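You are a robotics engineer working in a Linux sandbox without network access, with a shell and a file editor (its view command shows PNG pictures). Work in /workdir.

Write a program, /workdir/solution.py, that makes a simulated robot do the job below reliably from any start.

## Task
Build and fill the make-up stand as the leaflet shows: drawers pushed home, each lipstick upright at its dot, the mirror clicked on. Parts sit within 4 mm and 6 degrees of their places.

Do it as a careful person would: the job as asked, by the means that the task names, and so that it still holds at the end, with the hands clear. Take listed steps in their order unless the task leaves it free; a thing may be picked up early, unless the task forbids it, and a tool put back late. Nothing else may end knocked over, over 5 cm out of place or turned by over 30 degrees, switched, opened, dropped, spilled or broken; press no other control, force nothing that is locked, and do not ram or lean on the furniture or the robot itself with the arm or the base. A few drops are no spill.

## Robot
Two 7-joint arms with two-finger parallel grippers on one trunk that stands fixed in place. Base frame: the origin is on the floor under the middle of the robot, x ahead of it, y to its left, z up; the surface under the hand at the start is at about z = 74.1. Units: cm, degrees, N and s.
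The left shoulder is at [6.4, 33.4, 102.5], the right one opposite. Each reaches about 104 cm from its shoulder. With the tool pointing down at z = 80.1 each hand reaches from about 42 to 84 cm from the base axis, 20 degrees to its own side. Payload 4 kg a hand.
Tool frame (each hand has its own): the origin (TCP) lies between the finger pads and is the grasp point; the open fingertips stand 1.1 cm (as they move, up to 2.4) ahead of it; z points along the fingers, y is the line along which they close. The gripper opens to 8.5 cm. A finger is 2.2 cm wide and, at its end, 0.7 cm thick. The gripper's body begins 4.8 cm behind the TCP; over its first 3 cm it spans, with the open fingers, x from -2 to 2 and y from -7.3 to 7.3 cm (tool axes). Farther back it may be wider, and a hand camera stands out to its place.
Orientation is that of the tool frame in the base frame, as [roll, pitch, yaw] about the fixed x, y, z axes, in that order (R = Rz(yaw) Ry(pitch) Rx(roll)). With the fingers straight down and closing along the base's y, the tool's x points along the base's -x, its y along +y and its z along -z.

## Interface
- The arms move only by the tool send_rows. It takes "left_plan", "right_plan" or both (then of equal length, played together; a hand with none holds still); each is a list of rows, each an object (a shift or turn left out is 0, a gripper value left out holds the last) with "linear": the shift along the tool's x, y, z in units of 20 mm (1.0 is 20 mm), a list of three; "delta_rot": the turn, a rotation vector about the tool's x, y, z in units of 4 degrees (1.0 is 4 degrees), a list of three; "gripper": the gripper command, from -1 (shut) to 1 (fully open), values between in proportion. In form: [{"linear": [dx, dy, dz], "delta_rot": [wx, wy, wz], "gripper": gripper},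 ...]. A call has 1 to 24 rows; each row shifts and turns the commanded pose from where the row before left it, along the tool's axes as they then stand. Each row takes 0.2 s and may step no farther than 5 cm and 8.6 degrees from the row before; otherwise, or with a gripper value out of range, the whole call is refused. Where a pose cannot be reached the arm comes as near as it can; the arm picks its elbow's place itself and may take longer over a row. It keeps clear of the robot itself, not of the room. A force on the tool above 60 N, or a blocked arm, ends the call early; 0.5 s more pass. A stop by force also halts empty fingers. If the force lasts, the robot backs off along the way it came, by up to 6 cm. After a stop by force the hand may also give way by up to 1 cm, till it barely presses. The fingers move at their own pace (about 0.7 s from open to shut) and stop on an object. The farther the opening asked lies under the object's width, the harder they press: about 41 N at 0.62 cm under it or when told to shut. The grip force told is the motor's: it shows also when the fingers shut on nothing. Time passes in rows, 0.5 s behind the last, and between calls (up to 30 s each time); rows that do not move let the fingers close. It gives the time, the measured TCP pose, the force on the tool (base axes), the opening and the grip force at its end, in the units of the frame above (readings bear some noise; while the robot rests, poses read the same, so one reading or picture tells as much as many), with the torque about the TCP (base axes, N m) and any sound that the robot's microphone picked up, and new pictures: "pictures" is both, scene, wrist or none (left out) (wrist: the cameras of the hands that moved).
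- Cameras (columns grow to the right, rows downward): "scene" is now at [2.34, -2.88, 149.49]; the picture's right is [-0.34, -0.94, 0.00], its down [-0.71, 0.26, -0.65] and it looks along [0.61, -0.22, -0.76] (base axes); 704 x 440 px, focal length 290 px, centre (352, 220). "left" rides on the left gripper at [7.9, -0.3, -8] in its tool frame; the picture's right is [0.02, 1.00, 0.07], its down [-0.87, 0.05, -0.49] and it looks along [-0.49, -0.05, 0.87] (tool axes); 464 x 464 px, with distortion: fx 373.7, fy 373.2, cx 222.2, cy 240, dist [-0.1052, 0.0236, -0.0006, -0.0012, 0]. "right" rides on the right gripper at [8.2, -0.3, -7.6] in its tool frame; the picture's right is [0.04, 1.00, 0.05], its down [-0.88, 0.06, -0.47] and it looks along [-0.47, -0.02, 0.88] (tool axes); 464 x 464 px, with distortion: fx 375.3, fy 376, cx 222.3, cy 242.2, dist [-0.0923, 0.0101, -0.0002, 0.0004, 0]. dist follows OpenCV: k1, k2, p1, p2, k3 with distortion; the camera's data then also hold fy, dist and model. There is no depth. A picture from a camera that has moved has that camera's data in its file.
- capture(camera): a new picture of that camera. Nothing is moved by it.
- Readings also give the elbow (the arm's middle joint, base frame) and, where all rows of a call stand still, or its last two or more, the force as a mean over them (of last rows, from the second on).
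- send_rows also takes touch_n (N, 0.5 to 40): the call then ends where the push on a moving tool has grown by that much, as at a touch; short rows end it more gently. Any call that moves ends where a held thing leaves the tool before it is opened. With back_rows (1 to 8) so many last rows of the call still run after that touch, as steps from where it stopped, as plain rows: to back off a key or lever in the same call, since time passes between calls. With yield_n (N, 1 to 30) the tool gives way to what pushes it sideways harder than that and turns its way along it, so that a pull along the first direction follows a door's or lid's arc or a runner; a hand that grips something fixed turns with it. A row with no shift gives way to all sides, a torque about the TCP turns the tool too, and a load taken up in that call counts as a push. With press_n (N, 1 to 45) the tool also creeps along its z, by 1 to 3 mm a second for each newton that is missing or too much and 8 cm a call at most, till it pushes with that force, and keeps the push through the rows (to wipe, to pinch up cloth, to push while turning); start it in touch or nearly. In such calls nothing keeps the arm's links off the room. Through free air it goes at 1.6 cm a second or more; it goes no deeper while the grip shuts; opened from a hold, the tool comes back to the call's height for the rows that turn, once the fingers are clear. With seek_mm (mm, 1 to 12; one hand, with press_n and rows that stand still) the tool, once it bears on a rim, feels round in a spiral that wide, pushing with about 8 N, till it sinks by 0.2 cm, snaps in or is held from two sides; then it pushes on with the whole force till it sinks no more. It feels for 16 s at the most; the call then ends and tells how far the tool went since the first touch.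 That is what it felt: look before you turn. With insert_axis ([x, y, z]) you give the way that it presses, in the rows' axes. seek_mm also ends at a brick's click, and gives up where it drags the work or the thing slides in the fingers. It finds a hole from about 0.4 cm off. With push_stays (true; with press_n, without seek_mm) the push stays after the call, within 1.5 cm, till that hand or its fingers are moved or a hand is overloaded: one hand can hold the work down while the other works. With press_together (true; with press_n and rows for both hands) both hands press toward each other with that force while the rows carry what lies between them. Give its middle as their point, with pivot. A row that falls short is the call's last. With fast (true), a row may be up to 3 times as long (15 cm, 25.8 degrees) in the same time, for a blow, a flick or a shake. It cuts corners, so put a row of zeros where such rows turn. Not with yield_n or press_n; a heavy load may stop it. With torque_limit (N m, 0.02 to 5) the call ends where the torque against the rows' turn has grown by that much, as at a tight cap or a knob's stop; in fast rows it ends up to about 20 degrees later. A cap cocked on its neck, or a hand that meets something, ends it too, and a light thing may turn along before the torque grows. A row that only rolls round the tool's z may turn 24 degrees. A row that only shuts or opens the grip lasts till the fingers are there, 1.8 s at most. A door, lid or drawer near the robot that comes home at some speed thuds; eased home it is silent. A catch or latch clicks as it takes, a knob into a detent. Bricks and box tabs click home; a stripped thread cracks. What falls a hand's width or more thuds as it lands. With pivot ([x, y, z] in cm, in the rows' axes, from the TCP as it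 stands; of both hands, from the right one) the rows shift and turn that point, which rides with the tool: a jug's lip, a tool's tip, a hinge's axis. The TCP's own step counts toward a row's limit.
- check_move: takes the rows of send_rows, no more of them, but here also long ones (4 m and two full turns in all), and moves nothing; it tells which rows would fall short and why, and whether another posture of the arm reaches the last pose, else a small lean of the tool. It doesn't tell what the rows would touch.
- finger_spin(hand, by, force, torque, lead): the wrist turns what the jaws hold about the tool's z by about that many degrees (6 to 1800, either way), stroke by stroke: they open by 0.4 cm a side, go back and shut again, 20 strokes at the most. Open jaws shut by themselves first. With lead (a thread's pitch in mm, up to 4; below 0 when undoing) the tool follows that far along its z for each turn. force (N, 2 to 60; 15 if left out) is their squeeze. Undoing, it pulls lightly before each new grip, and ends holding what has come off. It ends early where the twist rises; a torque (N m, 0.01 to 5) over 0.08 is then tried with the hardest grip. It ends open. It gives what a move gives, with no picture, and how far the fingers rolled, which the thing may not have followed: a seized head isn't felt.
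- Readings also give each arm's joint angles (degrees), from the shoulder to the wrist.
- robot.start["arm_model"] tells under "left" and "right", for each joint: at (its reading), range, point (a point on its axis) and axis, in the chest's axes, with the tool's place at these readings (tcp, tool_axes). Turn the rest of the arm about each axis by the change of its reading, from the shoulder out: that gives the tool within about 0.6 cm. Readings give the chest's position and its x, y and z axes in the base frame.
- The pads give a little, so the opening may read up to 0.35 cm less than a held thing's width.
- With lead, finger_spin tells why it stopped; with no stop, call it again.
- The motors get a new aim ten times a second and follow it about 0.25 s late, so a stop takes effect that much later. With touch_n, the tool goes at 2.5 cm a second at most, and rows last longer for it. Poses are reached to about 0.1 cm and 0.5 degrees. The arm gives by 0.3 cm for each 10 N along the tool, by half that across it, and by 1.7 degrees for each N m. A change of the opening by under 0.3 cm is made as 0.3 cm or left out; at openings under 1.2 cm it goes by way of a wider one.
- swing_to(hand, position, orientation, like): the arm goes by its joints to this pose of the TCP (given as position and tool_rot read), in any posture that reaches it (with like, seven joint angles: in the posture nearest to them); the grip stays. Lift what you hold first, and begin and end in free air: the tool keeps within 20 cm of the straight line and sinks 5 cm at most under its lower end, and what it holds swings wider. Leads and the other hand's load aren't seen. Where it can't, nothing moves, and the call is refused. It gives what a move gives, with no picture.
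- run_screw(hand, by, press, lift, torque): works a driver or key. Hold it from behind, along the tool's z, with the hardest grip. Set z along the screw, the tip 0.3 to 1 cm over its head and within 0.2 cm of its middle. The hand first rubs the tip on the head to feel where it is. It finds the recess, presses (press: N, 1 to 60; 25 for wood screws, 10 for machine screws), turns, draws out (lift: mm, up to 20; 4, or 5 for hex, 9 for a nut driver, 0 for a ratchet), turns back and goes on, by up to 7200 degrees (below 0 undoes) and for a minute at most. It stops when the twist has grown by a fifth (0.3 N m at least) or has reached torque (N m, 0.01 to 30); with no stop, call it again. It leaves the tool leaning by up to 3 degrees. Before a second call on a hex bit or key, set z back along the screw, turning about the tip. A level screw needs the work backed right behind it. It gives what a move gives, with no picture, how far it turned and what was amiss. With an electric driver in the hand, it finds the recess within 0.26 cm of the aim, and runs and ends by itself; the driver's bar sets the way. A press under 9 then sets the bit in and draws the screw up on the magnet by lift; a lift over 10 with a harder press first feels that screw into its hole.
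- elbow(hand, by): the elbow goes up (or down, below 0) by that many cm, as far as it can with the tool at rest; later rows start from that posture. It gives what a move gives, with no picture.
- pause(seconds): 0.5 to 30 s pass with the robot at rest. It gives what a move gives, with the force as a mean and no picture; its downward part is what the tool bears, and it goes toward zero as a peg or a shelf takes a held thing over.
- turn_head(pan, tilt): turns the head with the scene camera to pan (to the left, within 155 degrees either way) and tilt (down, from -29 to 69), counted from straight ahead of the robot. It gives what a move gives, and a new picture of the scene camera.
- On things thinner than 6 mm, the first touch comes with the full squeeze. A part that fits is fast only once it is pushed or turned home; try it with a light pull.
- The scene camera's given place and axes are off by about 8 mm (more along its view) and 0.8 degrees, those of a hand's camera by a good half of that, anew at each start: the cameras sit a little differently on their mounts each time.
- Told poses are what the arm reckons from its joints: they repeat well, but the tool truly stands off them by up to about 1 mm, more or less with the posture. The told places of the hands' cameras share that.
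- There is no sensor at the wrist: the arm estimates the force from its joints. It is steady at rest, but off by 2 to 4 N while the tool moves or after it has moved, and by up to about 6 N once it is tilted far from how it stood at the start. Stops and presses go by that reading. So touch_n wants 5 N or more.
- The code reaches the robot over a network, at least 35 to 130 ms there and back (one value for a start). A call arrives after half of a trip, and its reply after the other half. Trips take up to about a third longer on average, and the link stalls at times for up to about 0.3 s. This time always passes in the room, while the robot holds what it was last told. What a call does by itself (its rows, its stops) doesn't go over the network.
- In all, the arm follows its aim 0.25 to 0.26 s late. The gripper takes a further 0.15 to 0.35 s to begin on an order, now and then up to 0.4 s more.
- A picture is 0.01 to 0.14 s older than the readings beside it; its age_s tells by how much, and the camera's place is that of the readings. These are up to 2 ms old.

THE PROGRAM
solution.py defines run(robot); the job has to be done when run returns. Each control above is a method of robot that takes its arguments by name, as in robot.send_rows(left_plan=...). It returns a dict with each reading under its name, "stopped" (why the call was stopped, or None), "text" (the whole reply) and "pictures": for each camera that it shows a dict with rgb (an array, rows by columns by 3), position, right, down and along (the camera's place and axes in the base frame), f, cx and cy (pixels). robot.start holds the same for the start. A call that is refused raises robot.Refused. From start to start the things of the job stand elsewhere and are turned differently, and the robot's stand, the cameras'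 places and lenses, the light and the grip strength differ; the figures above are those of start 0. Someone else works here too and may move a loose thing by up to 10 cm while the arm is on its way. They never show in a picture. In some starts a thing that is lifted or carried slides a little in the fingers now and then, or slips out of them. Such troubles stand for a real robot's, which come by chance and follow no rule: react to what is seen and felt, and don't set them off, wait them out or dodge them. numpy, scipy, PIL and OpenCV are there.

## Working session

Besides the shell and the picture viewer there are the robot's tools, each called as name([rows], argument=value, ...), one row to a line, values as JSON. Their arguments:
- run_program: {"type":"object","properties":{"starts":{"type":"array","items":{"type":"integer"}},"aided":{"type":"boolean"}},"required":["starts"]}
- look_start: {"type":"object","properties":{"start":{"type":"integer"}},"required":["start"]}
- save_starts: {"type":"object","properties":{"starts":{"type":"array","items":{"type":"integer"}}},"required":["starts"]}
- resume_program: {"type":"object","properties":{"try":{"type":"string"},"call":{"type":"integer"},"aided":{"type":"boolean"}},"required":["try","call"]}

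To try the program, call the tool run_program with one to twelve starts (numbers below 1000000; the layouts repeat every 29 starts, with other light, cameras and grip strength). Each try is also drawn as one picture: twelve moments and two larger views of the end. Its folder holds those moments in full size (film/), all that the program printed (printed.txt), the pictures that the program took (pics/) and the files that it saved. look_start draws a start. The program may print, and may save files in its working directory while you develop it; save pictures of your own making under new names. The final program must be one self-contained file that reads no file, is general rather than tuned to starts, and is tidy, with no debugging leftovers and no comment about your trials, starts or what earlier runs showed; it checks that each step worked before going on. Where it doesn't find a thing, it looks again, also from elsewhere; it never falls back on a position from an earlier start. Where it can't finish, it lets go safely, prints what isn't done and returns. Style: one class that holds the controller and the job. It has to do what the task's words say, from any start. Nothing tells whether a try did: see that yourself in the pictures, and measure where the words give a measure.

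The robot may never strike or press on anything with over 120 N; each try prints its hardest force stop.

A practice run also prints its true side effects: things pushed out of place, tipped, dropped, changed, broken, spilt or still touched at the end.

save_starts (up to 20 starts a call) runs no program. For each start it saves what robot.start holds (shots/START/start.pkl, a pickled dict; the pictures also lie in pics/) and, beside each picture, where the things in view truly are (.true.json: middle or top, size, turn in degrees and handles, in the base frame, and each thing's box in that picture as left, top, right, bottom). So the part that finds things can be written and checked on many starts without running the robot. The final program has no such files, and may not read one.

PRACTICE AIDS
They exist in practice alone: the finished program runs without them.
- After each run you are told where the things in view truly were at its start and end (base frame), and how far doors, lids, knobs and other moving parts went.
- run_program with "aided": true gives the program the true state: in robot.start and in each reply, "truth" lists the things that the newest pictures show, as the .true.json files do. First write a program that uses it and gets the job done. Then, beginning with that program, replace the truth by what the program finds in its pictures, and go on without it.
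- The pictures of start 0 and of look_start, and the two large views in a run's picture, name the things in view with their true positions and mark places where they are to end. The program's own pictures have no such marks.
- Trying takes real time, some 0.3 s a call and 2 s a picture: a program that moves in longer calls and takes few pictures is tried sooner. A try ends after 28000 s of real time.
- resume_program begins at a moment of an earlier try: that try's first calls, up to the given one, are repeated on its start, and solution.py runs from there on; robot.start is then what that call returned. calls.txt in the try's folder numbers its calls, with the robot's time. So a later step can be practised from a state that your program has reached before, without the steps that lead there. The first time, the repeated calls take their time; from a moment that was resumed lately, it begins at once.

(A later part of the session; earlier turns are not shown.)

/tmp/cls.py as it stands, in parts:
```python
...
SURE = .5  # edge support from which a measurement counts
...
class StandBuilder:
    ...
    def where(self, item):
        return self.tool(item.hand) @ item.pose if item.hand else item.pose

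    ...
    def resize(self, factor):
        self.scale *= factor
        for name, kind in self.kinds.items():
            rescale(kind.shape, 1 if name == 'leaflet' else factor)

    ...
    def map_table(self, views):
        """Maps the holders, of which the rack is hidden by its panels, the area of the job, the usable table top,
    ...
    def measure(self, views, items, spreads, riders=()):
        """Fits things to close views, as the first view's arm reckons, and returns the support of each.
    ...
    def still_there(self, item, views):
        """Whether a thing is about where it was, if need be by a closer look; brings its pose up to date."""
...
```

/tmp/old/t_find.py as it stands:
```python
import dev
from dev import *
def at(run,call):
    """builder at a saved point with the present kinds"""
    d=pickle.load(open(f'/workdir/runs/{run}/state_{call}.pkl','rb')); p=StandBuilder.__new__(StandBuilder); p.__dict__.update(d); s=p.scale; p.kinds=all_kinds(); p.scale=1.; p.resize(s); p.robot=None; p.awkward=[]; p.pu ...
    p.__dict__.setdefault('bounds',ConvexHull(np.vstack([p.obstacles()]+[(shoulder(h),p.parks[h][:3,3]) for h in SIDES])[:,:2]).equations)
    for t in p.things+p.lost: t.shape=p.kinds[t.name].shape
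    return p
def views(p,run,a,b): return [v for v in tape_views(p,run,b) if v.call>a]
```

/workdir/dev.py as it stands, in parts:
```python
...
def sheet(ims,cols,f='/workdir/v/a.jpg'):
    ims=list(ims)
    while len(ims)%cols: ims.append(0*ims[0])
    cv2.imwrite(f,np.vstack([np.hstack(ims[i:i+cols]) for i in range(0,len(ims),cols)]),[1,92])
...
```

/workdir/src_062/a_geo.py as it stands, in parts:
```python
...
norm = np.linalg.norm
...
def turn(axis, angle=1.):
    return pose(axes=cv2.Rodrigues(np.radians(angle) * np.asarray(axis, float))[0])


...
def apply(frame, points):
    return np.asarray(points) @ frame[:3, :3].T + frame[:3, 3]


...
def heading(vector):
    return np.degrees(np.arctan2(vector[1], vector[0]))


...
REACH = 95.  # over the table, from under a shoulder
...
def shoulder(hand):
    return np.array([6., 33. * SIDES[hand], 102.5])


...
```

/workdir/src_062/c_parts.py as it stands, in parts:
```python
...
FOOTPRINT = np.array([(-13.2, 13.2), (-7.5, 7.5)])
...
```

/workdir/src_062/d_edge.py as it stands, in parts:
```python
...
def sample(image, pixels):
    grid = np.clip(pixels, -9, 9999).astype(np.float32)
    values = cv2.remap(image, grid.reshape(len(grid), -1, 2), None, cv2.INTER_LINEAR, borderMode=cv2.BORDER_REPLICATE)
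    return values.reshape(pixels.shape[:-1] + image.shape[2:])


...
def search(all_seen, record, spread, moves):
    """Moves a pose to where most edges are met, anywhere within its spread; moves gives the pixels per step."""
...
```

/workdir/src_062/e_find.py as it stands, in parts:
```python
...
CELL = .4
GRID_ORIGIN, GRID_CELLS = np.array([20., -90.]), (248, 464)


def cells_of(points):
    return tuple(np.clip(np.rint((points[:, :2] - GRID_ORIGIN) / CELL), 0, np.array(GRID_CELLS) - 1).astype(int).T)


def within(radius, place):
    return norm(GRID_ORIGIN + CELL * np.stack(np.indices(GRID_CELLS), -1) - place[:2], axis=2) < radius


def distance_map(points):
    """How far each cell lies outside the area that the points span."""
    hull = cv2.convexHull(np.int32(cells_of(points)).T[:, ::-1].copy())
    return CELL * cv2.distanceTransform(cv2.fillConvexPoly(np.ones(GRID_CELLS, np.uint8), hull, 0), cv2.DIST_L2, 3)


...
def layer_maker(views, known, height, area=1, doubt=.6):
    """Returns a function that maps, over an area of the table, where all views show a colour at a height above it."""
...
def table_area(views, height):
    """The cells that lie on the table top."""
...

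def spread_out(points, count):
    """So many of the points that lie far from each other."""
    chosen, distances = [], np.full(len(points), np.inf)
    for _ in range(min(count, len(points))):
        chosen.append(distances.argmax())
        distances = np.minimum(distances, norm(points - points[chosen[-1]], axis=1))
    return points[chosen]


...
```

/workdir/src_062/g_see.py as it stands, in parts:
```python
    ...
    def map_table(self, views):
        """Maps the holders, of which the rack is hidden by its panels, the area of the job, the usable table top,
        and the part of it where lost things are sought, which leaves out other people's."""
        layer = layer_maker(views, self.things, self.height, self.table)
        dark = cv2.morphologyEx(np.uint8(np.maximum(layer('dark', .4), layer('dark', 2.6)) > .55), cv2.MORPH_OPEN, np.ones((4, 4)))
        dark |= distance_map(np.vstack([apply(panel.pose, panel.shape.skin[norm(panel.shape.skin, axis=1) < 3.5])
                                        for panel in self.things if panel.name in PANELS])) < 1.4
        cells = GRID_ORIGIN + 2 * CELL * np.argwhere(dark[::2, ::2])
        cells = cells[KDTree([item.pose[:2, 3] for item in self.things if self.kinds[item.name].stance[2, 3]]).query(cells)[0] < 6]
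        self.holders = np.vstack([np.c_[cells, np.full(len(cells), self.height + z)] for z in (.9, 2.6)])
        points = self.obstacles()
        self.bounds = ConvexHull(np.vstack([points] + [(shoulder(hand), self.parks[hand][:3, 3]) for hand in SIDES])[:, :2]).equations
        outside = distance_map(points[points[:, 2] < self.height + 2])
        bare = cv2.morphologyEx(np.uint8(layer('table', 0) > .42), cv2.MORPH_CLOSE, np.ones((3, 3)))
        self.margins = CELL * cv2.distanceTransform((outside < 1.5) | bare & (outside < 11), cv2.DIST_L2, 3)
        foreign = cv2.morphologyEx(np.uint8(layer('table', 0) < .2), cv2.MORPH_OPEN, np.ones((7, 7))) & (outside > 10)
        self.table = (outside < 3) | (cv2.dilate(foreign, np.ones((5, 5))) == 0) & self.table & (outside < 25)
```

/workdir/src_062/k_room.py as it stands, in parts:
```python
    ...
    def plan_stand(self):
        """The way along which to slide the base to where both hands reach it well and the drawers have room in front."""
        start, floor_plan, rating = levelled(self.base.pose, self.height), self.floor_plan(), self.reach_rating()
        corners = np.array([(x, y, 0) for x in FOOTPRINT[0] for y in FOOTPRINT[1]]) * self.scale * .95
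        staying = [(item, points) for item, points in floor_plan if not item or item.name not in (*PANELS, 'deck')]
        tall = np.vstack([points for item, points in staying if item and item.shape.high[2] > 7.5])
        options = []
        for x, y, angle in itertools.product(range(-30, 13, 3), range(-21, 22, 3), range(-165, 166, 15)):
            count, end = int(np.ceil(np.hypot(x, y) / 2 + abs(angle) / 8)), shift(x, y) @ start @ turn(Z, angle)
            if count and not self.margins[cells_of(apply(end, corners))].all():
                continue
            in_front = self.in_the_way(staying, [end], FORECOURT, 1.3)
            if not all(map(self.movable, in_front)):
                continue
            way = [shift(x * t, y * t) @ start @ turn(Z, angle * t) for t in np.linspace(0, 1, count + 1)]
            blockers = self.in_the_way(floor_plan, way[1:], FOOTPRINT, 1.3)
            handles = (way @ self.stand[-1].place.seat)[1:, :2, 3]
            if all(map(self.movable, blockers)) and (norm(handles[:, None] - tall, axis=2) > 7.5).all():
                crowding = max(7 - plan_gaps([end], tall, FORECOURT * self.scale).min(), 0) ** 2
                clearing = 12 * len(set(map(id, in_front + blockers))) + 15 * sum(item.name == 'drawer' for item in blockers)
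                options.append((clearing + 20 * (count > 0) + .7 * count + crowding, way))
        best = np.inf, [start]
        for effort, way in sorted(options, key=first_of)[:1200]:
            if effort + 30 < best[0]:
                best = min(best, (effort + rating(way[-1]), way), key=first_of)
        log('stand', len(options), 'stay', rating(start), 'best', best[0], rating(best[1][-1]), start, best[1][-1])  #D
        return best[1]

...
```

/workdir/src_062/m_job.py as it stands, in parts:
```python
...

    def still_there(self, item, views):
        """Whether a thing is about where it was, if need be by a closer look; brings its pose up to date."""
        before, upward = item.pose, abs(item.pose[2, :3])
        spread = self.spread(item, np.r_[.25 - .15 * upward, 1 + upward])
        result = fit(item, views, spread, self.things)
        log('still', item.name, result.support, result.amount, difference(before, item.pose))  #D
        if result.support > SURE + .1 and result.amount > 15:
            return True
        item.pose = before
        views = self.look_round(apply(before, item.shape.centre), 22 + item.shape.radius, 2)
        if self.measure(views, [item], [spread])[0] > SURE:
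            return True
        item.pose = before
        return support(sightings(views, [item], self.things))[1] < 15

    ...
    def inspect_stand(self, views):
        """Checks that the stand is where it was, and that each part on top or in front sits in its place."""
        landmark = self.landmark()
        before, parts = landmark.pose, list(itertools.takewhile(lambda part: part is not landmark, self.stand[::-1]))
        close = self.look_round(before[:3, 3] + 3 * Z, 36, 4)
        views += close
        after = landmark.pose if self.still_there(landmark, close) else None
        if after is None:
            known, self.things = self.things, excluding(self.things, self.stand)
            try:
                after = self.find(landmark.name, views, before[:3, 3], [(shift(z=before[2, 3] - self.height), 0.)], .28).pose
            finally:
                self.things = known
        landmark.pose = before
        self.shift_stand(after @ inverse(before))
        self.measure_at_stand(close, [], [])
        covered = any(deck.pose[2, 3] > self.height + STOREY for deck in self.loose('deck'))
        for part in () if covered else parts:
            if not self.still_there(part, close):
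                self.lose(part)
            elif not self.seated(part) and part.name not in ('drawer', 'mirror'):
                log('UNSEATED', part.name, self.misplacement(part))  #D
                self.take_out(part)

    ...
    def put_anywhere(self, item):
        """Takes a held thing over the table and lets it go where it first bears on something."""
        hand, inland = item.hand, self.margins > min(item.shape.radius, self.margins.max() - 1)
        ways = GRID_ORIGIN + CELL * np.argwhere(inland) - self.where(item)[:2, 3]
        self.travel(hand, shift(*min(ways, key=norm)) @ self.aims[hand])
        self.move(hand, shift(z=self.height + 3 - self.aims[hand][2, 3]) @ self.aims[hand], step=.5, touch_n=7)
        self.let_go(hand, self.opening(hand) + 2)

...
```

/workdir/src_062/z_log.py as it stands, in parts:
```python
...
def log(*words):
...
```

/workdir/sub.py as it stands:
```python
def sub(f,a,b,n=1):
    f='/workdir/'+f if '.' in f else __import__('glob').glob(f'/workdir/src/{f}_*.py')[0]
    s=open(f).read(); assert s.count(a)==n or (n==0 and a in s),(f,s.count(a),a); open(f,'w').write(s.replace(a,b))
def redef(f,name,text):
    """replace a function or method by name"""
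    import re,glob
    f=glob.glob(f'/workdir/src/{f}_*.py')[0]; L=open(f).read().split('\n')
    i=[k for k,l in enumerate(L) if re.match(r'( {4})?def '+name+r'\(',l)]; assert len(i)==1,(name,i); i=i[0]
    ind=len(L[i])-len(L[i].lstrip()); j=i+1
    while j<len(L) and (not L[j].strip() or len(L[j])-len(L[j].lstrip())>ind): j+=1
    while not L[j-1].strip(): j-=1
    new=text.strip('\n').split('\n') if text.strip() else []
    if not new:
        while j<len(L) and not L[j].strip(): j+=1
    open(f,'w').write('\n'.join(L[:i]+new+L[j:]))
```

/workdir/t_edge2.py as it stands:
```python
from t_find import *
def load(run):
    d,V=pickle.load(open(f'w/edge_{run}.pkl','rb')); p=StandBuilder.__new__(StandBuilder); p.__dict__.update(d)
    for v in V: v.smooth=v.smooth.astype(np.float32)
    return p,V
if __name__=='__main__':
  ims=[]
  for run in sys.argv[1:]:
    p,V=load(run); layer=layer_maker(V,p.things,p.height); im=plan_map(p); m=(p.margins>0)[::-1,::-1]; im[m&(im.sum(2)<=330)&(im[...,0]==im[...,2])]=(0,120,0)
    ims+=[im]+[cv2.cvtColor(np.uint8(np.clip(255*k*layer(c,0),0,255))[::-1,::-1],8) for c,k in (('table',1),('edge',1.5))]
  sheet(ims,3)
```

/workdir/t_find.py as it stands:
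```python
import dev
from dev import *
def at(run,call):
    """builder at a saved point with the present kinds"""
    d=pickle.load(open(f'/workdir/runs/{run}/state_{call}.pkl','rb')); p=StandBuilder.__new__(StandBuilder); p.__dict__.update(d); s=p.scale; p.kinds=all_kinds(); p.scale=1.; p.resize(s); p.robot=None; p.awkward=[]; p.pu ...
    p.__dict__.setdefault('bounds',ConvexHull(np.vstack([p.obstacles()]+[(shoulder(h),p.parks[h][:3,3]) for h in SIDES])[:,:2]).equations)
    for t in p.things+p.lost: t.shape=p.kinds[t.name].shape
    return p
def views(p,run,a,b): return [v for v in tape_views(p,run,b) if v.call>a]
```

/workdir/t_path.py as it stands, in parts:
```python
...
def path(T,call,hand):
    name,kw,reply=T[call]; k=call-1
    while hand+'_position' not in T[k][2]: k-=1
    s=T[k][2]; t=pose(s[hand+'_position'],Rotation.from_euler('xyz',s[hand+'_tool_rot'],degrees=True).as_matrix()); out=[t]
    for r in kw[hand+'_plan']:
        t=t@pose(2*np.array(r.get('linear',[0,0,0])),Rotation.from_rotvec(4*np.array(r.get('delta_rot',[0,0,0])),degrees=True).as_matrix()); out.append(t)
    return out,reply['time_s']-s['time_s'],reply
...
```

```bash
cd /workdir && cat > e23.py <<'EOF'
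from sub import *
sub('e','''GRID_ORIGIN, GRID_CELLS = np.array([20., -90.]), (248, 464)
''','''GRID_ORIGIN, GRID_CELLS = np.array([20., -90.]), (248, 464)
GRID = GRID_ORIGIN + CELL * np.stack(np.indices(GRID_CELLS), -1)
''')
sub('e','norm(GRID_ORIGIN + CELL * np.stack(np.indices(GRID_CELLS), -1) - place[:2], axis=2)','norm(GRID - place[:2], axis=2)')
sub('e','''def spread_out(points, count):''','''def inside_rim(edges, points):
    """How far each cell lies inside the table's near rim, the first straight edge on the robot's side of the points.
    The floor beyond may have the table's colour. If no such edge shows, the table is taken to end at the points."""
    def rim_towards(bearing):
        out, along = turn(Z, bearing)[:2, :2].T
        reach = (points @ out).max() + np.arange(-1.4, 12, .2)
        lines = reach[:, None, None] * out + np.linspace((points @ along).min(), (points @ along).max(), 120)[:, None] * along
        profile = np.median(sample(edges, (lines - GRID_ORIGIN)[..., ::-1] / CELL), axis=1)
        rise = profile[7:] - np.maximum.accumulate(profile)[:-7]
        return rise.max(), out, reach[7 + rise.argmax() * (rise.max() > .2)]

    _, outward, distance = max(map(rim_towards, np.arange(150, 210, .2)), key=first_of)
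    log('RIM', _, heading(outward), distance - (points @ outward).max())  #D
    return distance - GRID @ outward


def spread_out(points, count):''')
sub('g','''        outside = distance_map(points[points[:, 2] < self.height + 2])
''','''        feet = points[points[:, 2] < self.height + 2, :2]
        outside, inland = distance_map(feet), inside_rim(layer_maker(views, self.things, self.height)('edge', 0), feet)
''')
sub('g','''cv2.distanceTransform((outside < 1.5) | bare & (outside < 11), cv2.DIST_L2, 3)''','''cv2.distanceTransform(((outside < 1.5) | bare & (outside < 11)) & (inland > .5), cv2.DIST_L2, 3)''')
sub('g','''& self.table & (outside < 25)''','''& self.table & (outside < 25) & (inland > -1)''')
sub('k','''for y in FOOTPRINT[1]]) * self.scale * .95''','''for y in FOOTPRINT[1]]) * self.scale''')
sub('k','''            if count and not self.margins[cells_of(apply(end, corners))].all():
''','''            inland = self.margins[cells_of(apply(end, corners))]
            if count and not inland.all():
''')
sub('k','''FORECOURT * self.scale).min(), 0) ** 2
''','''FORECOURT * self.scale).min(), 0) ** 2 + np.maximum(5 - inland, 0).sum()
''')
sub('m','''ways = GRID_ORIGIN + CELL * np.argwhere(inland) - self.where(item)[:2, 3]''','''ways = GRID[inland] - self.where(item)[:2, 3]''')
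EOF
python e23.py && python build.py && grep -n "def ready" -A12 dev.py; grep -n "def plan_map" -A12 dev.py; cat extra.py; ls w/edge_* | wc -l; ls w/[0-9]*.pkl | tr '\n' ' '; ls w/edge_* | sed 's/.*start//; s/.pkl//' | awk '{print $1%29}' | sort -nu | tr '\n' ' '
```

```text
2605 lines
68:def ready(f):
69-    """a builder from a saved world, with the present kinds, as after the survey"""
70-    d=pickle.load(open(f,'rb')); p=StandBuilder.__new__(StandBuilder); p.__dict__.update(d); s=p.scale; p.kinds=all_kinds(); p.scale=1.; p.resize(s)
71-    p.things=[t for t in p.things if t]
72-    for t in p.things: t.shape=p.kinds[t.name].shape
73-    p.holders=p.holders[KDTree([item.pose[:2, 3] for item in p.things if p.kinds[item.name].stance[2, 3]]).query(p.holders[:,:2])[0] < 6]
74-    p.stand=[]; p.pushes=[]; p.awkward=[]; p.way=p.plan=None; p.lost=[]; p.heard=''; p.dots_read=False
75-    for t in p.things: t.stays=False; t.place=None
76-    if 'margins' not in d:
77-        patch=cv2.fillConvexPoly(0*p.table,cv2.convexHull(np.int32(cells_of(p.obstacles(p.loose('leaflet')))).T[:,::-1].copy()),1); p.margins=CELL*cv2.distanceTransform(patch|p.table&cv2.dilate(patch,np.ones((70,70))),cv2.DIST_L2,3)
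78-    p.size_grips(); p.stand=[p.base]; p.places=[]; p.lay_out_places(); p.settled=False; return p
79-def draw_plan(p,way=(),k=3.2):
80-    im=np.zeros((int(75*k),int(150*k),3),np.uint8); px=lambda P:np.int32(np.c_[(80-P[:,1])*k,(105-P[:,0])*k])
16:def plan_map(p,extra=()):
17-    im=cv2.cvtColor(np.uint8(p.table*110),8)
18-    def put(P,col):
19-        c=np.clip(np.rint((P[:,:2]-GRID_ORIGIN)/CELL).astype(int),0,np.array(GRID_CELLS)-1); im[c[:,0],c[:,1]]=col
20-    put(p.holders,(0,0,255))
21-    for t in p.things: put(apply(p.where(t),t.shape.skin),{'post':(0,255,0),'mirror':(255,0,255)}.get(t.name,(0,255,255)))
22-    for P,col in extra: put(P,col)
23-    return im[::-1,::-1].copy()
24-from tape import tape
25-class Replay:
26-    """plays back a recorded run; raises EOFError where the calls differ"""
27-    class Refused(Exception): pass
28-    def __init__(self,run):


def one_step(self):
    self.advance()
    self.advance()


def stock(self):
    s = self.scale; self.kinds = all_kinds(); self.scale = 1.; self.resize(s); self.pushes = []; self.size_grips()
    for t in self.things + self.lost: t.shape = self.kinds[t.name].shape
    self.take_stock()
    self.advance()
    self.advance()


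StandBuilder.one_step, StandBuilder.stock = one_step, stock


def recover(self):
    s = self.scale; self.kinds = all_kinds(); self.scale = 1.; self.resize(s); self.pushes = []; self.size_grips()
    for t in self.things + self.lost: t.shape = self.kinds[t.name].shape
    n, work, advance = len(self.stand), StandBuilder.work, StandBuilder.advance
    def first(self):
        StandBuilder.work = work
        raise RuntimeError('resumed')
    def adv(self):
        if len(self.stand) > n: raise EOFError('recovered')
        return advance(self)
    StandBuilder.work, StandBuilder.advance = first, adv
    self.run()


StandBuilder.recover = recover


def go_on(self):
    s = self.scale; self.kinds = all_kinds(); self.scale = 1.; self.resize(s); self.pushes = []; self.size_grips()
    for t in self.things + self.lost: t.shape = self.kinds[t.name].shape
    n, advance = len(self.stand), StandBuilder.advance
    def adv(self):
        if len(self.stand) > n and not self.open_drawers(): raise EOFError('recovered')
        return advance(self)
    StandBuilder.advance = adv
    self.run()


StandBuilder.go_on = go_on
56
w/0.pkl w/1.pkl w/10.pkl w/11.pkl w/12.pkl w/13.pkl w/14.pkl w/15.pkl w/16.pkl w/17.pkl w/18.pkl w/19.pkl w/2.pkl w/20.pkl w/21.pkl w/22.pkl w/23.pkl w/24.pkl w/25.pkl w/26.pkl w/27.pkl w/28.pkl w/3.pkl w/4.pkl w/5.pkl w/6.pkl w/7.pkl w/8.pkl w/9.pkl 0 1 2 3 4 5 6 7 8 9 10 11 12 13 14 15 16 17 18 19 20 21 22 23 24 25 26 27 28 
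```

```bash
cd /workdir && cat > t_edge4.py <<'EOF'
from t_edge2 import *
import shutil,os
os.makedirs('w/old',exist_ok=True)
for f in glob.glob('w/[0-9]*.pkl'):
    if not os.path.exists('w/old/'+os.path.basename(f)): shutil.copy(f,'w/old/')
ims={}
dev.log=lambda *w: print(*[round(float(x),2) if not isinstance(x,str) else x for x in w][1:],end=' | ')
for f in sorted(glob.glob('w/edge_*.pkl')):
    run=f[7:-4]; p,V=load(run); k=int(run.split('start')[1])
    print(run,end=' ')
    p.table=table_area(V[:14],p.height)&(within(REACH, shoulder('left')) | within(REACH, shoulder('right')))
    t=time.time(); p.map_table(V)
    top=layer_maker(V,[],p.height); im=cv2.cvtColor(np.uint8(np.clip(380*top('edge',0),0,255)),8)
    for m,c in ((p.margins>0,(0,255,0)),(p.table>0,(255,120,0))):
        cv2.drawContours(im,cv2.findContours(np.uint8(m),cv2.RETR_LIST,cv2.CHAIN_APPROX_SIMPLE)[0],-1,c,1)
    ims[k%29]=cv2.resize(im[::-1,::-1][:,30:-30],None,fx=.9,fy=.9,interpolation=cv2.INTER_AREA)
    if not (run=='061_start144'): pickle.dump({a:v for a,v in p.__dict__.items() if a!='robot'},open(f'w/{k%29}.pkl','wb'))
sheet([ims[k] for k in sorted(ims)],5)
EOF
python t_edge4.py
```

```text
050_start100 0.52 167.8 2.4 | 050_start101 0.54 173.6 3.0 | 050_start102 0.58 167.8 1.8 | 050_start103 0.49 180.0 2.4 | 050_start104 0.53 171.0 2.2 | 050_start105 0.47 -172.0 3.0 | 050_start106 0.63 168.4 2.0 | 050_start107 0.59 -170.8 0.8 | 053_start115 0.53 -165.6 0.0 | 053_start116 0.58 174.8 2.0 | 053_start117 0.59 -176.8 3.8 | 053_start118 0.51 -171.0 2.2 | 053_start119 0.55 -179.2 2.8 | 053_start120 0.61 176.2 2.2 | 053_start121 0.55 -165.4 3.4 | 053_start122 0.56 -168.8 6.2 | 057_start123 0.55 -169.6 6.0 | 057_start124 0.5 179.6 2.2 | 057_start125 0.61 -177.0 4.8 | 057_start126 0.59 168.6 1.0 | 057_start127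 0.55 -170.4 3.6 | 057_start128 0.53 174.4 2.6 | 057_start129 0.58 167.6 2.6 | 057_start130 0.56 173.6 3.0 | 058_start130 0.55 173.6 3.0 | 058_start137 0.48 -167.4 3.0 | 058_start140 0.44 -173.6 3.0 | 058_start143 0.56 -172.4 2.6 | 058_start146 0.56 -176.8 3.8 | 058_start150 0.53 -165.4 4.0 | 058_start153 0.54 180.0 2.0 | 058_start155 0.63 168.6 1.0 | 060_start130 0.56 173.6 3.0 | 060_start131 0.61 167.8 1.8 | 060_start132 0.51 180.0 2.4 | 060_start133 0.6 171.2 2.0 | 060_start141 0.61 -167.8 3.4 | 060_start142 0.48 -168.0 4.8 | 060_start154 0.61 -177.0 4.8 | 060_start179 0.54 -165.6 3.6 | 061_start134 0.49 -172.2 2.8 | 061_start135 0.62 168.2 2.0 | 061_start136 0.51 -170.6 3.8 | 061_start138 0.56 172.8 3.6 | 061_start139 0.54 179.4 3.8 | 061_start144 0.57 -165.6 0.0 | 061_start145 0.6 174.8 2.0 | 061_start147 0.42 -171.0 2.2 | 062_start144 0.58 -165.6 0.0 | 062_start148 0.58 -179.4 2.8 | 062_start149 0.61 176.0 2.2 | 062_start151 0.59 -169.0 6.0 | 062_start152 0.52 -169.6 5.8 | 062_start156 0.54 -170.4 3.6 | 062_start157 0.55 174.4 2.6 | 062_start158 0.55 167.6 0.2 | 
```

View /workdir/v/a.jpg

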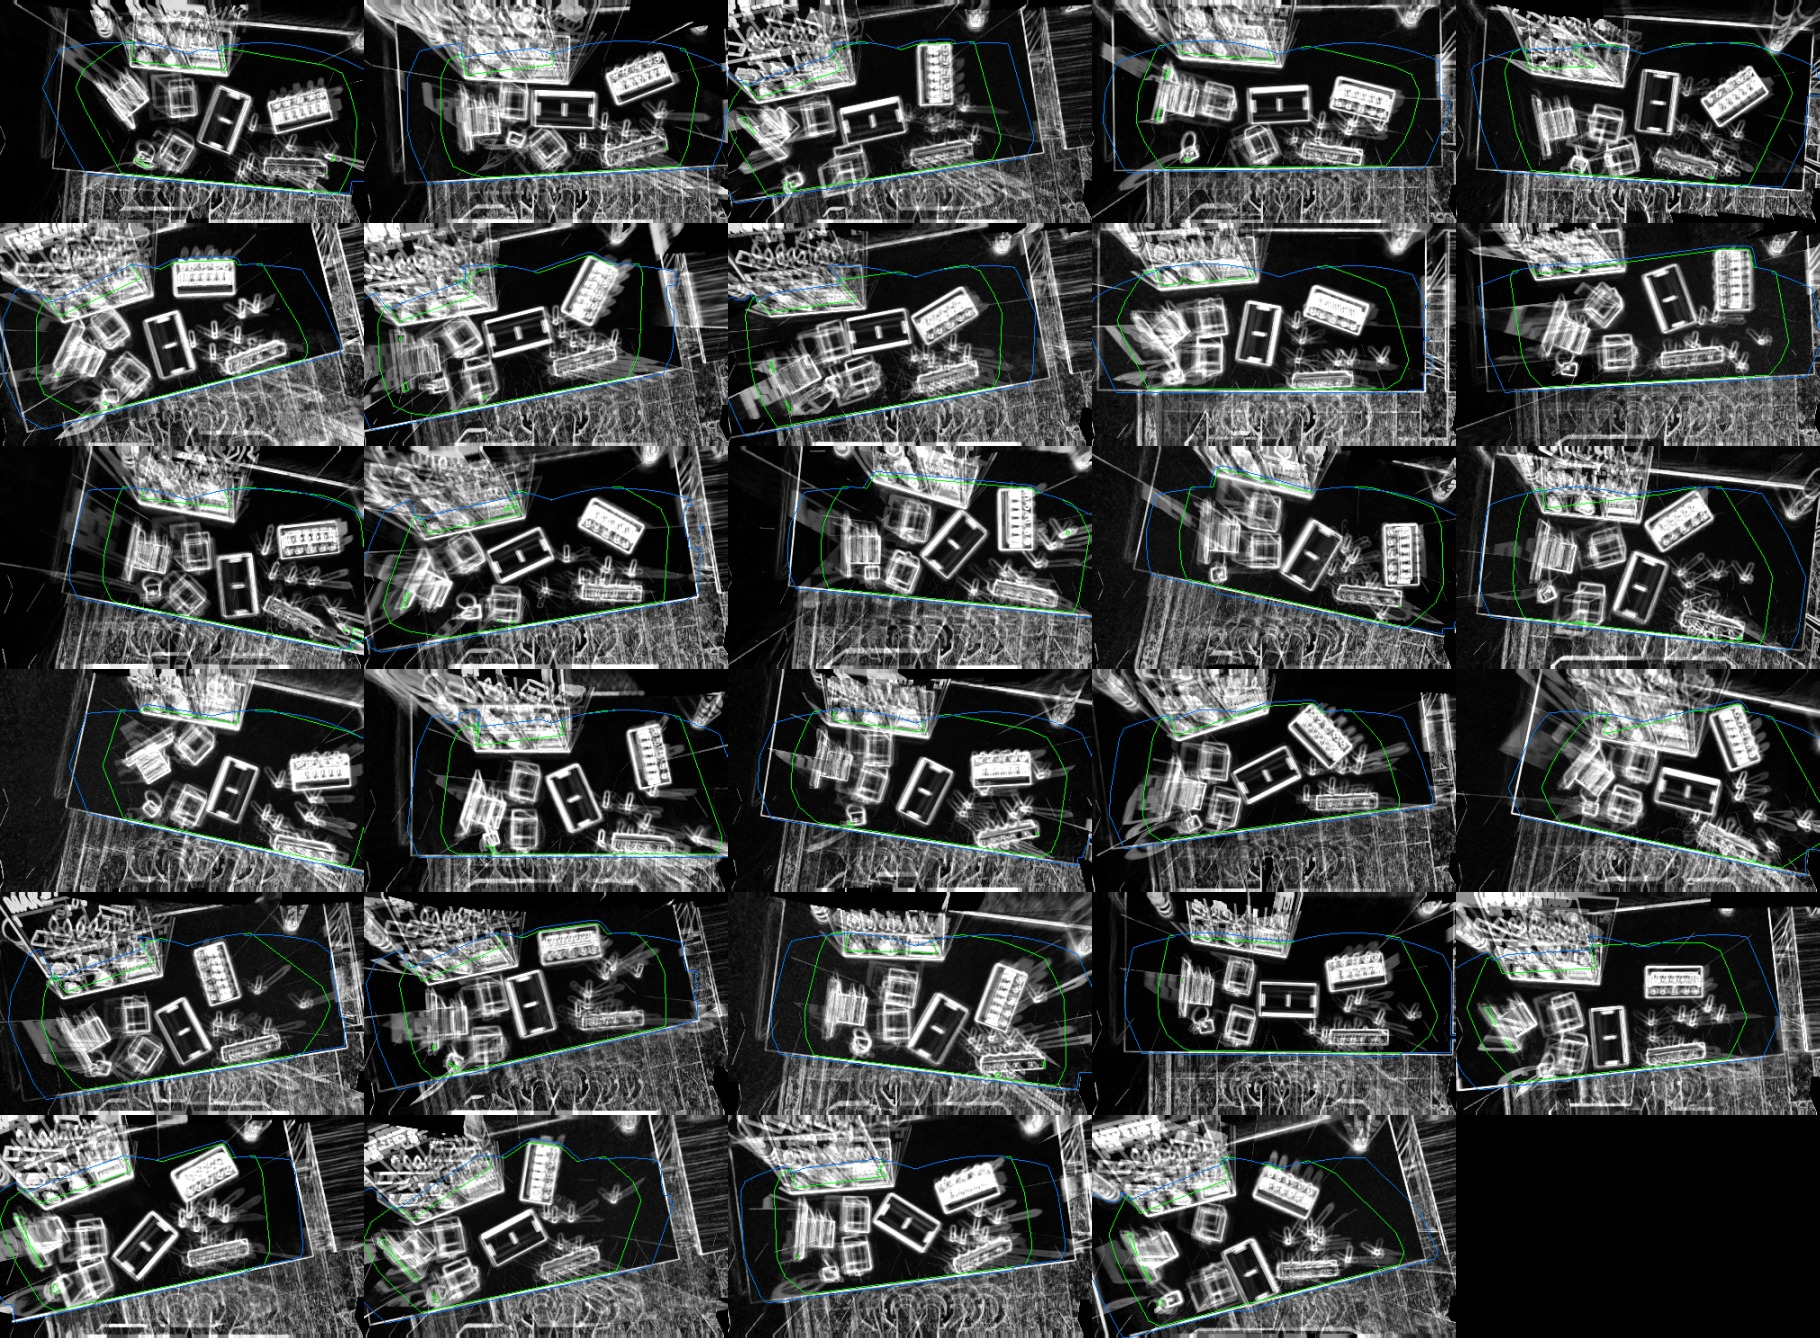

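```bash
cd /workdir && python - <<'EOF'
import glob,re,collections,numpy as np
D=collections.defaultdict(list)
for f in glob.glob('runs/06[0-2]*/log.txt')+glob.glob('runs/05[78]*/log.txt'):
    L=open(f).read().split('\n'); on=False
    for l in L:
        if 'POINT end' in l: on=True
        if 'FINAL' in l: break
        m=re.search(r'still (\w+ )?(\w+) ([\d.]+) ([\d.]+) \[',l)
        if on and m: D[m[2]].append((float(m[3]),float(m[4])))
for k,v in D.items(): v=np.array(v); print(k,len(v),np.percentile(v[:,0],[0,5,50,95]).round(2),np.percentile(v[:,1],[0,5,25,50,95]).round())
EOF
(python dry.py > w/dry_all.txt 2>&1 &) ; sleep 560; cat w/dry_all.txt
```

```text
deck 35 [0.65 0.67 0.73 0.77] [1470. 1476. 1634. 1706. 1892.]
mirror 35 [0.63 0.65 0.7  0.77] [385. 387. 406. 425. 463.]
post 35 [0.59 0.63 0.74 0.81] [41. 44. 57. 60. 73.]
brush 140 [0.71 0.74 0.81 0.87] [ 59.  89. 104. 116. 141.]
lipstick 210 [0.53 0.67 0.77 0.84] [ 72.  95. 122. 138. 173.]
drawer 70 [0.45 0.55 0.74 0.86] [ 20.  24.  55.  78. 108.]
0: 19/19 grasps 21 drags 1 rows 2938 49s  faults []  
1: 19/19 grasps 23 drags 1 rows 3301 54s deck36 faults []  
2: 19/19 grasps 20 drags 1 rows 3130 71s  faults []  
3: 19/19 grasps 22 drags 1 rows 3106 62s  faults []  
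4: 19/19 grasps 24 drags 1 rows 3302 65s drawer38H drawer37H faults []  
5: 19/19 grasps 20 drags 0 rows 2997 55s deck96H deck31 faults [5.4]  
6: 19/19 grasps 21 drags 1 rows 3022 50s deck33 faults []  
7: 19/19 grasps 22 drags 1 rows 3256 54s drawer27 faults []  
8: 19/19 grasps 21 drags 1 rows 3110 68s deck57 drawer31 faults []  
9: 19/19 grasps 24 drags 1 rows 3606 64s deck60H drawer30 drawer40H faults []  
10: 19/19 grasps 21 drags 0 rows 3013 53s back28H deck25 faults []  
11: 19/19 grasps 22 drags 1 rows 3249 63s drawer36 faults []  
12: 19/19 grasps 22 drags 2 rows 3279 55s  faults []  
13: 19/19 grasps 22 drags 1 rows 3544 64s drawer39 faults []  
14: 19/19 grasps 21 drags 1 rows 3314 70s deck61 faults [4.5]  
15: 19/19 grasps 21 drags 1 rows 3294 59s drawer52H faults [] blind ['powder brush'] 
16: 19/19 grasps 20 drags 0 rows 2831 49s  faults []  
17: 19/19 grasps 20 drags 1 rows 2930 56s  faults []  
```

```bash
cd /workdir && cat > e24.py <<'EOF'
from sub import *
sub('m','def still_there(self, item, views):','def still_there(self, item, views, enough=SURE):')
sub('m','if result.support > SURE + .1 and result.amount > 15:','if result.support > enough + .1 and result.amount > 15:')
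sub('m','if self.measure(views, [item], [spread])[0] > SURE:','if self.measure(views, [item], [spread])[0] > enough:')
sub('m','''            if not self.still_there(part, close):
''','''            if not self.still_there(part, close, SURE - .12 * (part.name == 'drawer')):  # little more than its knob shows
''')
EOF
python e24.py; cat >> extra.py <<'EOF'


StandBuilder.noop = lambda self: self.robot.pause(seconds=.5)
EOF
sleep 300; tail -11 w/dry_all.txt; grep -h " stand " w/dry[0-9]*.txt | cut -d' ' -f3- | head -40; ls runs/062_start157/state_* | tr '\n' ' ' | sed 's/runs.062_start157.//g'; echo /workdir/runs/062_start157/state_777.pkl > resume.txt; python build.py noop
```

```text
18: 19/19 grasps 22 drags 1 rows 3245 75s drawer38H faults []  
19: 19/19 grasps 22 drags 1 rows 3301 70s back30H faults [4.5]  
20: 19/19 grasps 20 drags 0 rows 2785 60s deck63H faults []  
21: 19/19 grasps 22 drags 1 rows 3313 66s deck80H deck28 faults [21.4]  
22: 19/19 grasps 21 drags 1 rows 2938 56s  faults []  
23: 19/19 grasps 22 drags 1 rows 3331 58s deck48 faults []  
24: 19/19 grasps 20 drags 0 rows 2941 52s deck44 faults []  
25: 19/19 grasps 20 drags 0 rows 3136 54s deck53 deck32 faults []  
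26: 19/19 grasps 20 drags 1 rows 3189 67s deck67 faults []  
27: 19/19 grasps 21 drags 1 rows 3173 54s deck51 faults []  
28: 19/19 grasps 20 drags 0 rows 3054 54s deck50 faults []  
stand 975 stay 230.06 best 84.08 29.57 [65.2 -16.54 74.08 0 0 159.5] [53.2 -13.54 74.08 0 0 -170.5]
stand 87 stay 114.50 best 108.01 40.74 [69.89 -5.71 74.19 0 0 -91.9] [60.89 -5.71 74.19 0 0 -91.9]
stand 458 stay 74.63 best 100.20 74.63 [56.66 -22.32 74.83 0 0 -173.6] [56.66 -22.32 74.83 0 0 -173.6]
stand 808 stay 660.41 best 102.29 32.61 [69.94 13.68 74.83 0 0 115.3] [51.94 10.68 74.83 0 0 100.3]
stand 433 stay 274.19 best 99.05 52.16 [74.86 -17.19 74.2 0 0 -41.2] [59.86 -17.19 74.2 0 0 -86.2]
stand 926 stay 172.96 best 148.84 73.32 [69.89 -14.39 74.18 0 0 -30.9] [60.89 0.61 74.18 0 0 -90.9]
stand 711 stay 53.69 best 64.08 37.08 [56.05 1.45 73.44 0 0 -20.4] [56.05 1.45 73.44 0 0 -95.4]
stand 1418 stay 86.59 best 65.90 40.22 [64.84 -19.91 73.68 0 0 -20.9] [61.84 -16.91 73.68 0 0 24.1]
stand 1092 stay 57.96 best 69.96 57.96 [61.25 -10.03 73.71 0 0 23.9] [61.25 -10.03 73.71 0 0 23.9]
stand 977 stay 98.63 best 75.17 47.47 [64.31 -4.38 74.63 0 0 -26.1] [58.31 -4.38 74.63 0 0 -86.1]
stand 800 stay 706.67 best 113.50 44.93 [71.45 5.45 74.01 0 0 116.9] [59.45 5.45 74.01 0 0 -93.1]
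stand 297 stay 80.93 best 110.90 62.69 [64.21 -19.66 73.83 0 0 -103] [61.21 -16.66 73.83 0 0 -133]
stand 737 stay 50.61 best 77.20 42.40 [65.01 18.86 74.09 0 0 -77.8] [62.01 18.86 74.09 0 0 -92.8]
stand 701 stay 39.34 best 63.76 39.34 [56.94 1.89 74.54 0 0 -152.1] [56.94 1.89 74.54 0 0 -152.1]
stand 535 stay 271.12 best 80.69 49.49 [68.84 8.93 74.76 0 0 15.4] [59.84 5.93 74.76 0 0 -74.6]
stand 712 stay 91.03 best 91.41 33.69 [57.87 -9.93 73.43 0 0 -30.1] [51.87 -3.93 73.43 0 0 -90.1]
stand 699 stay 665.95 best 107.83 42.05 [70.58 -3.57 73.21 0 0 88.2] [61.58 -0.57 73.21 0 0 -166.8]
stand 510 stay 40.57 best 74.35 40.57 [54.46 14.93 73.4 0 0 -174.9] [54.46 14.93 73.4 0 0 -174.9]
stand 1152 stay 50.81 best 62.81 50.81 [60.73 18.52 74.11 0 0 138.9] [60.73 18.52 74.11 0 0 138.9]
stand 527 stay 73.05 best 69.65 39.15 [64.19 16.58 73.5 0 0 -62] [64.19 13.58 73.5 0 0 -167]
stand 752 stay 658.57 best 73.23 31.84 [70.67 3.84 73 0 0 58.3] [55.67 0.84 73 0 0 -76.7]
stand 351 stay 40.97 best 60.68 40.97 [48.94 12.63 74.81 0 0 -154.4] [48.94 12.63 74.81 0 0 -154.4]
stand 775 stay 164.96 best 107.16 38.83 [71.97 -0.07 74.03 0 0 -86.8] [56.97 5.93 74.03 0 0 -101.8]
stand 176 stay 517.76 best 130.25 33.34 [73.06 -6.41 73.32 0 0 172.4] [55.06 5.59 73.32 0 0 142.4]
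stand 866 stay 47.04 best 71.04 47.04 [64.49 7.7 73.98 0 0 -163.3] [64.49 7.7 73.98 0 0 -163.3]
stand 253 stay 651.95 best 97.15 41.95 [70.05 14.72 73.97 0 0 104.3] [61.05 11.72 73.97 0 0 -165.7]
stand 129 stay 639.06 best 102.48 36.25 [70.42 16.18 74.21 0 0 100.8] [55.42 13.18 74.21 0 0 100.8]
stand 1057 stay 361.78 best 174.44 139.47 [69.57 8.91 73.16 0 0 169.3] [57.57 8.91 73.16 0 0 -100.7]
stand 747 stay 1362.14 best 247.41 150.79 [84.75 -11.88 73.75 0 0 19.8] [63.75 0.12 73.75 0 0 169.8]
state_105.pkl state_127.pkl state_166.pkl state_187.pkl state_222.pkl state_250.pkl state_284.pkl state_292.pkl state_325.pkl state_353.pkl state_411.pkl state_445.pkl state_476.pkl state_48.pkl state_505.pkl state_533.pkl state_553.pkl state_582.pkl state_608.pkl state_637.pkl state_663.pkl state_710.pkl state_750.pkl state_777.pkl state_79.pkl state_808.pkl state_846.pkl state_892.pkl 2655 lines
```

resume_program(try="062_start157", call=250)

```text
start 157: the program ran to its end; ended at 444 s after 1 calls; force stops 0; side effects: none; picture: runs/063_start157/film.png
truly, at the start (base frame, cm): make-up stand base middle [74.8, -17.2, 74.8], turned -41.0 degrees; upright panel middle [72.8, 25.4, 78.1], turned 90.0 degrees; upright panel middle [72.8, 21.5, 78.1], turned 90.0 degrees; upright panel middle [72.8, 17.6, 78.1], turned 90.0 degrees; white back panel middle [72.9, 29.4, 77.7], turned 180.0 degrees; pink drawer middle [62.4, 5.2, 76.8], turned 68.0 degrees; pink drawer middle [82.2, 0.1, 76.8], turned -102.0 degrees; top deck middle [85.7, -44.5, 75.9], turned -179.0 degrees; ruby lipstick middle [62.0, -39.6, 77.6], turned 7.0 degrees; rose lipstick middle [54.3, -25.8, 77.6], turned -60.0 degrees; coral lipstick middle [59.2, -45.9, 77.6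], turned 130.0 degrees; plum lipstick middle [79.0, -65.1, 77.6], turned 111.0 degrees; cocoa lipstick middle [66.1, -53.9, 77.6], turned -11.0 degrees; onyx lipstick middle [73.9, -59.9, 77.6], turned -135.0 degrees; black powder brush middle [55.1, -36.7, 81.1], turned -37.0 degrees; teal shadow brush middle [54.3, -41.1, 80.3], turned 163.0 degrees
truly, at the end (base frame, cm): make-up stand base middle [56.9, -17.1, 74.8], turned 62.0 degrees; upright panel middle [51.4, -27.4, 78.3], turned 62.0 degrees; upright panel middle [56.8, -17.1, 78.3], turned -117.0 degrees; upright panel middle [62.2, -6.9, 78.3], turned -118.0 degrees; white back panel middle [51.2, -14.2, 77.8], turned -118.0 degrees; pink drawer middle [62.4, 5.2, 76.8], turned 68.0 degrees; pink drawer middle [82.2, 0.1, 76.8], turned -102.0 degrees; top deck middle [85.7, -44.5, 75.9], turned -179.0 degrees; ruby lipstick middle [62.0, -39.6, 77.6], turned 7.0 degrees; rose lipstick middle [65.9, -46.0, 77.6], turned -59.0 degrees; coral lipstick middle [59.2, -45.9, 77.6], turned 130.0 degrees; cocoa lipstick middle [66.1, -53.9, 77.6], turned -11.0 degrees; onyx lipstick middle [73.9, -59.9, 77.6], turned -135.0 degrees; black powder brush middle [55.1, -36.7, 81.1], turned -37.0 degrees; teal shadow brush middle [54.3, -41.1, 80.3], turned 163.0 degrees; teal shadow brush middle [52.6, -49.7, 80.3], turned -147.0 degrees
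calls 778 real 1
```

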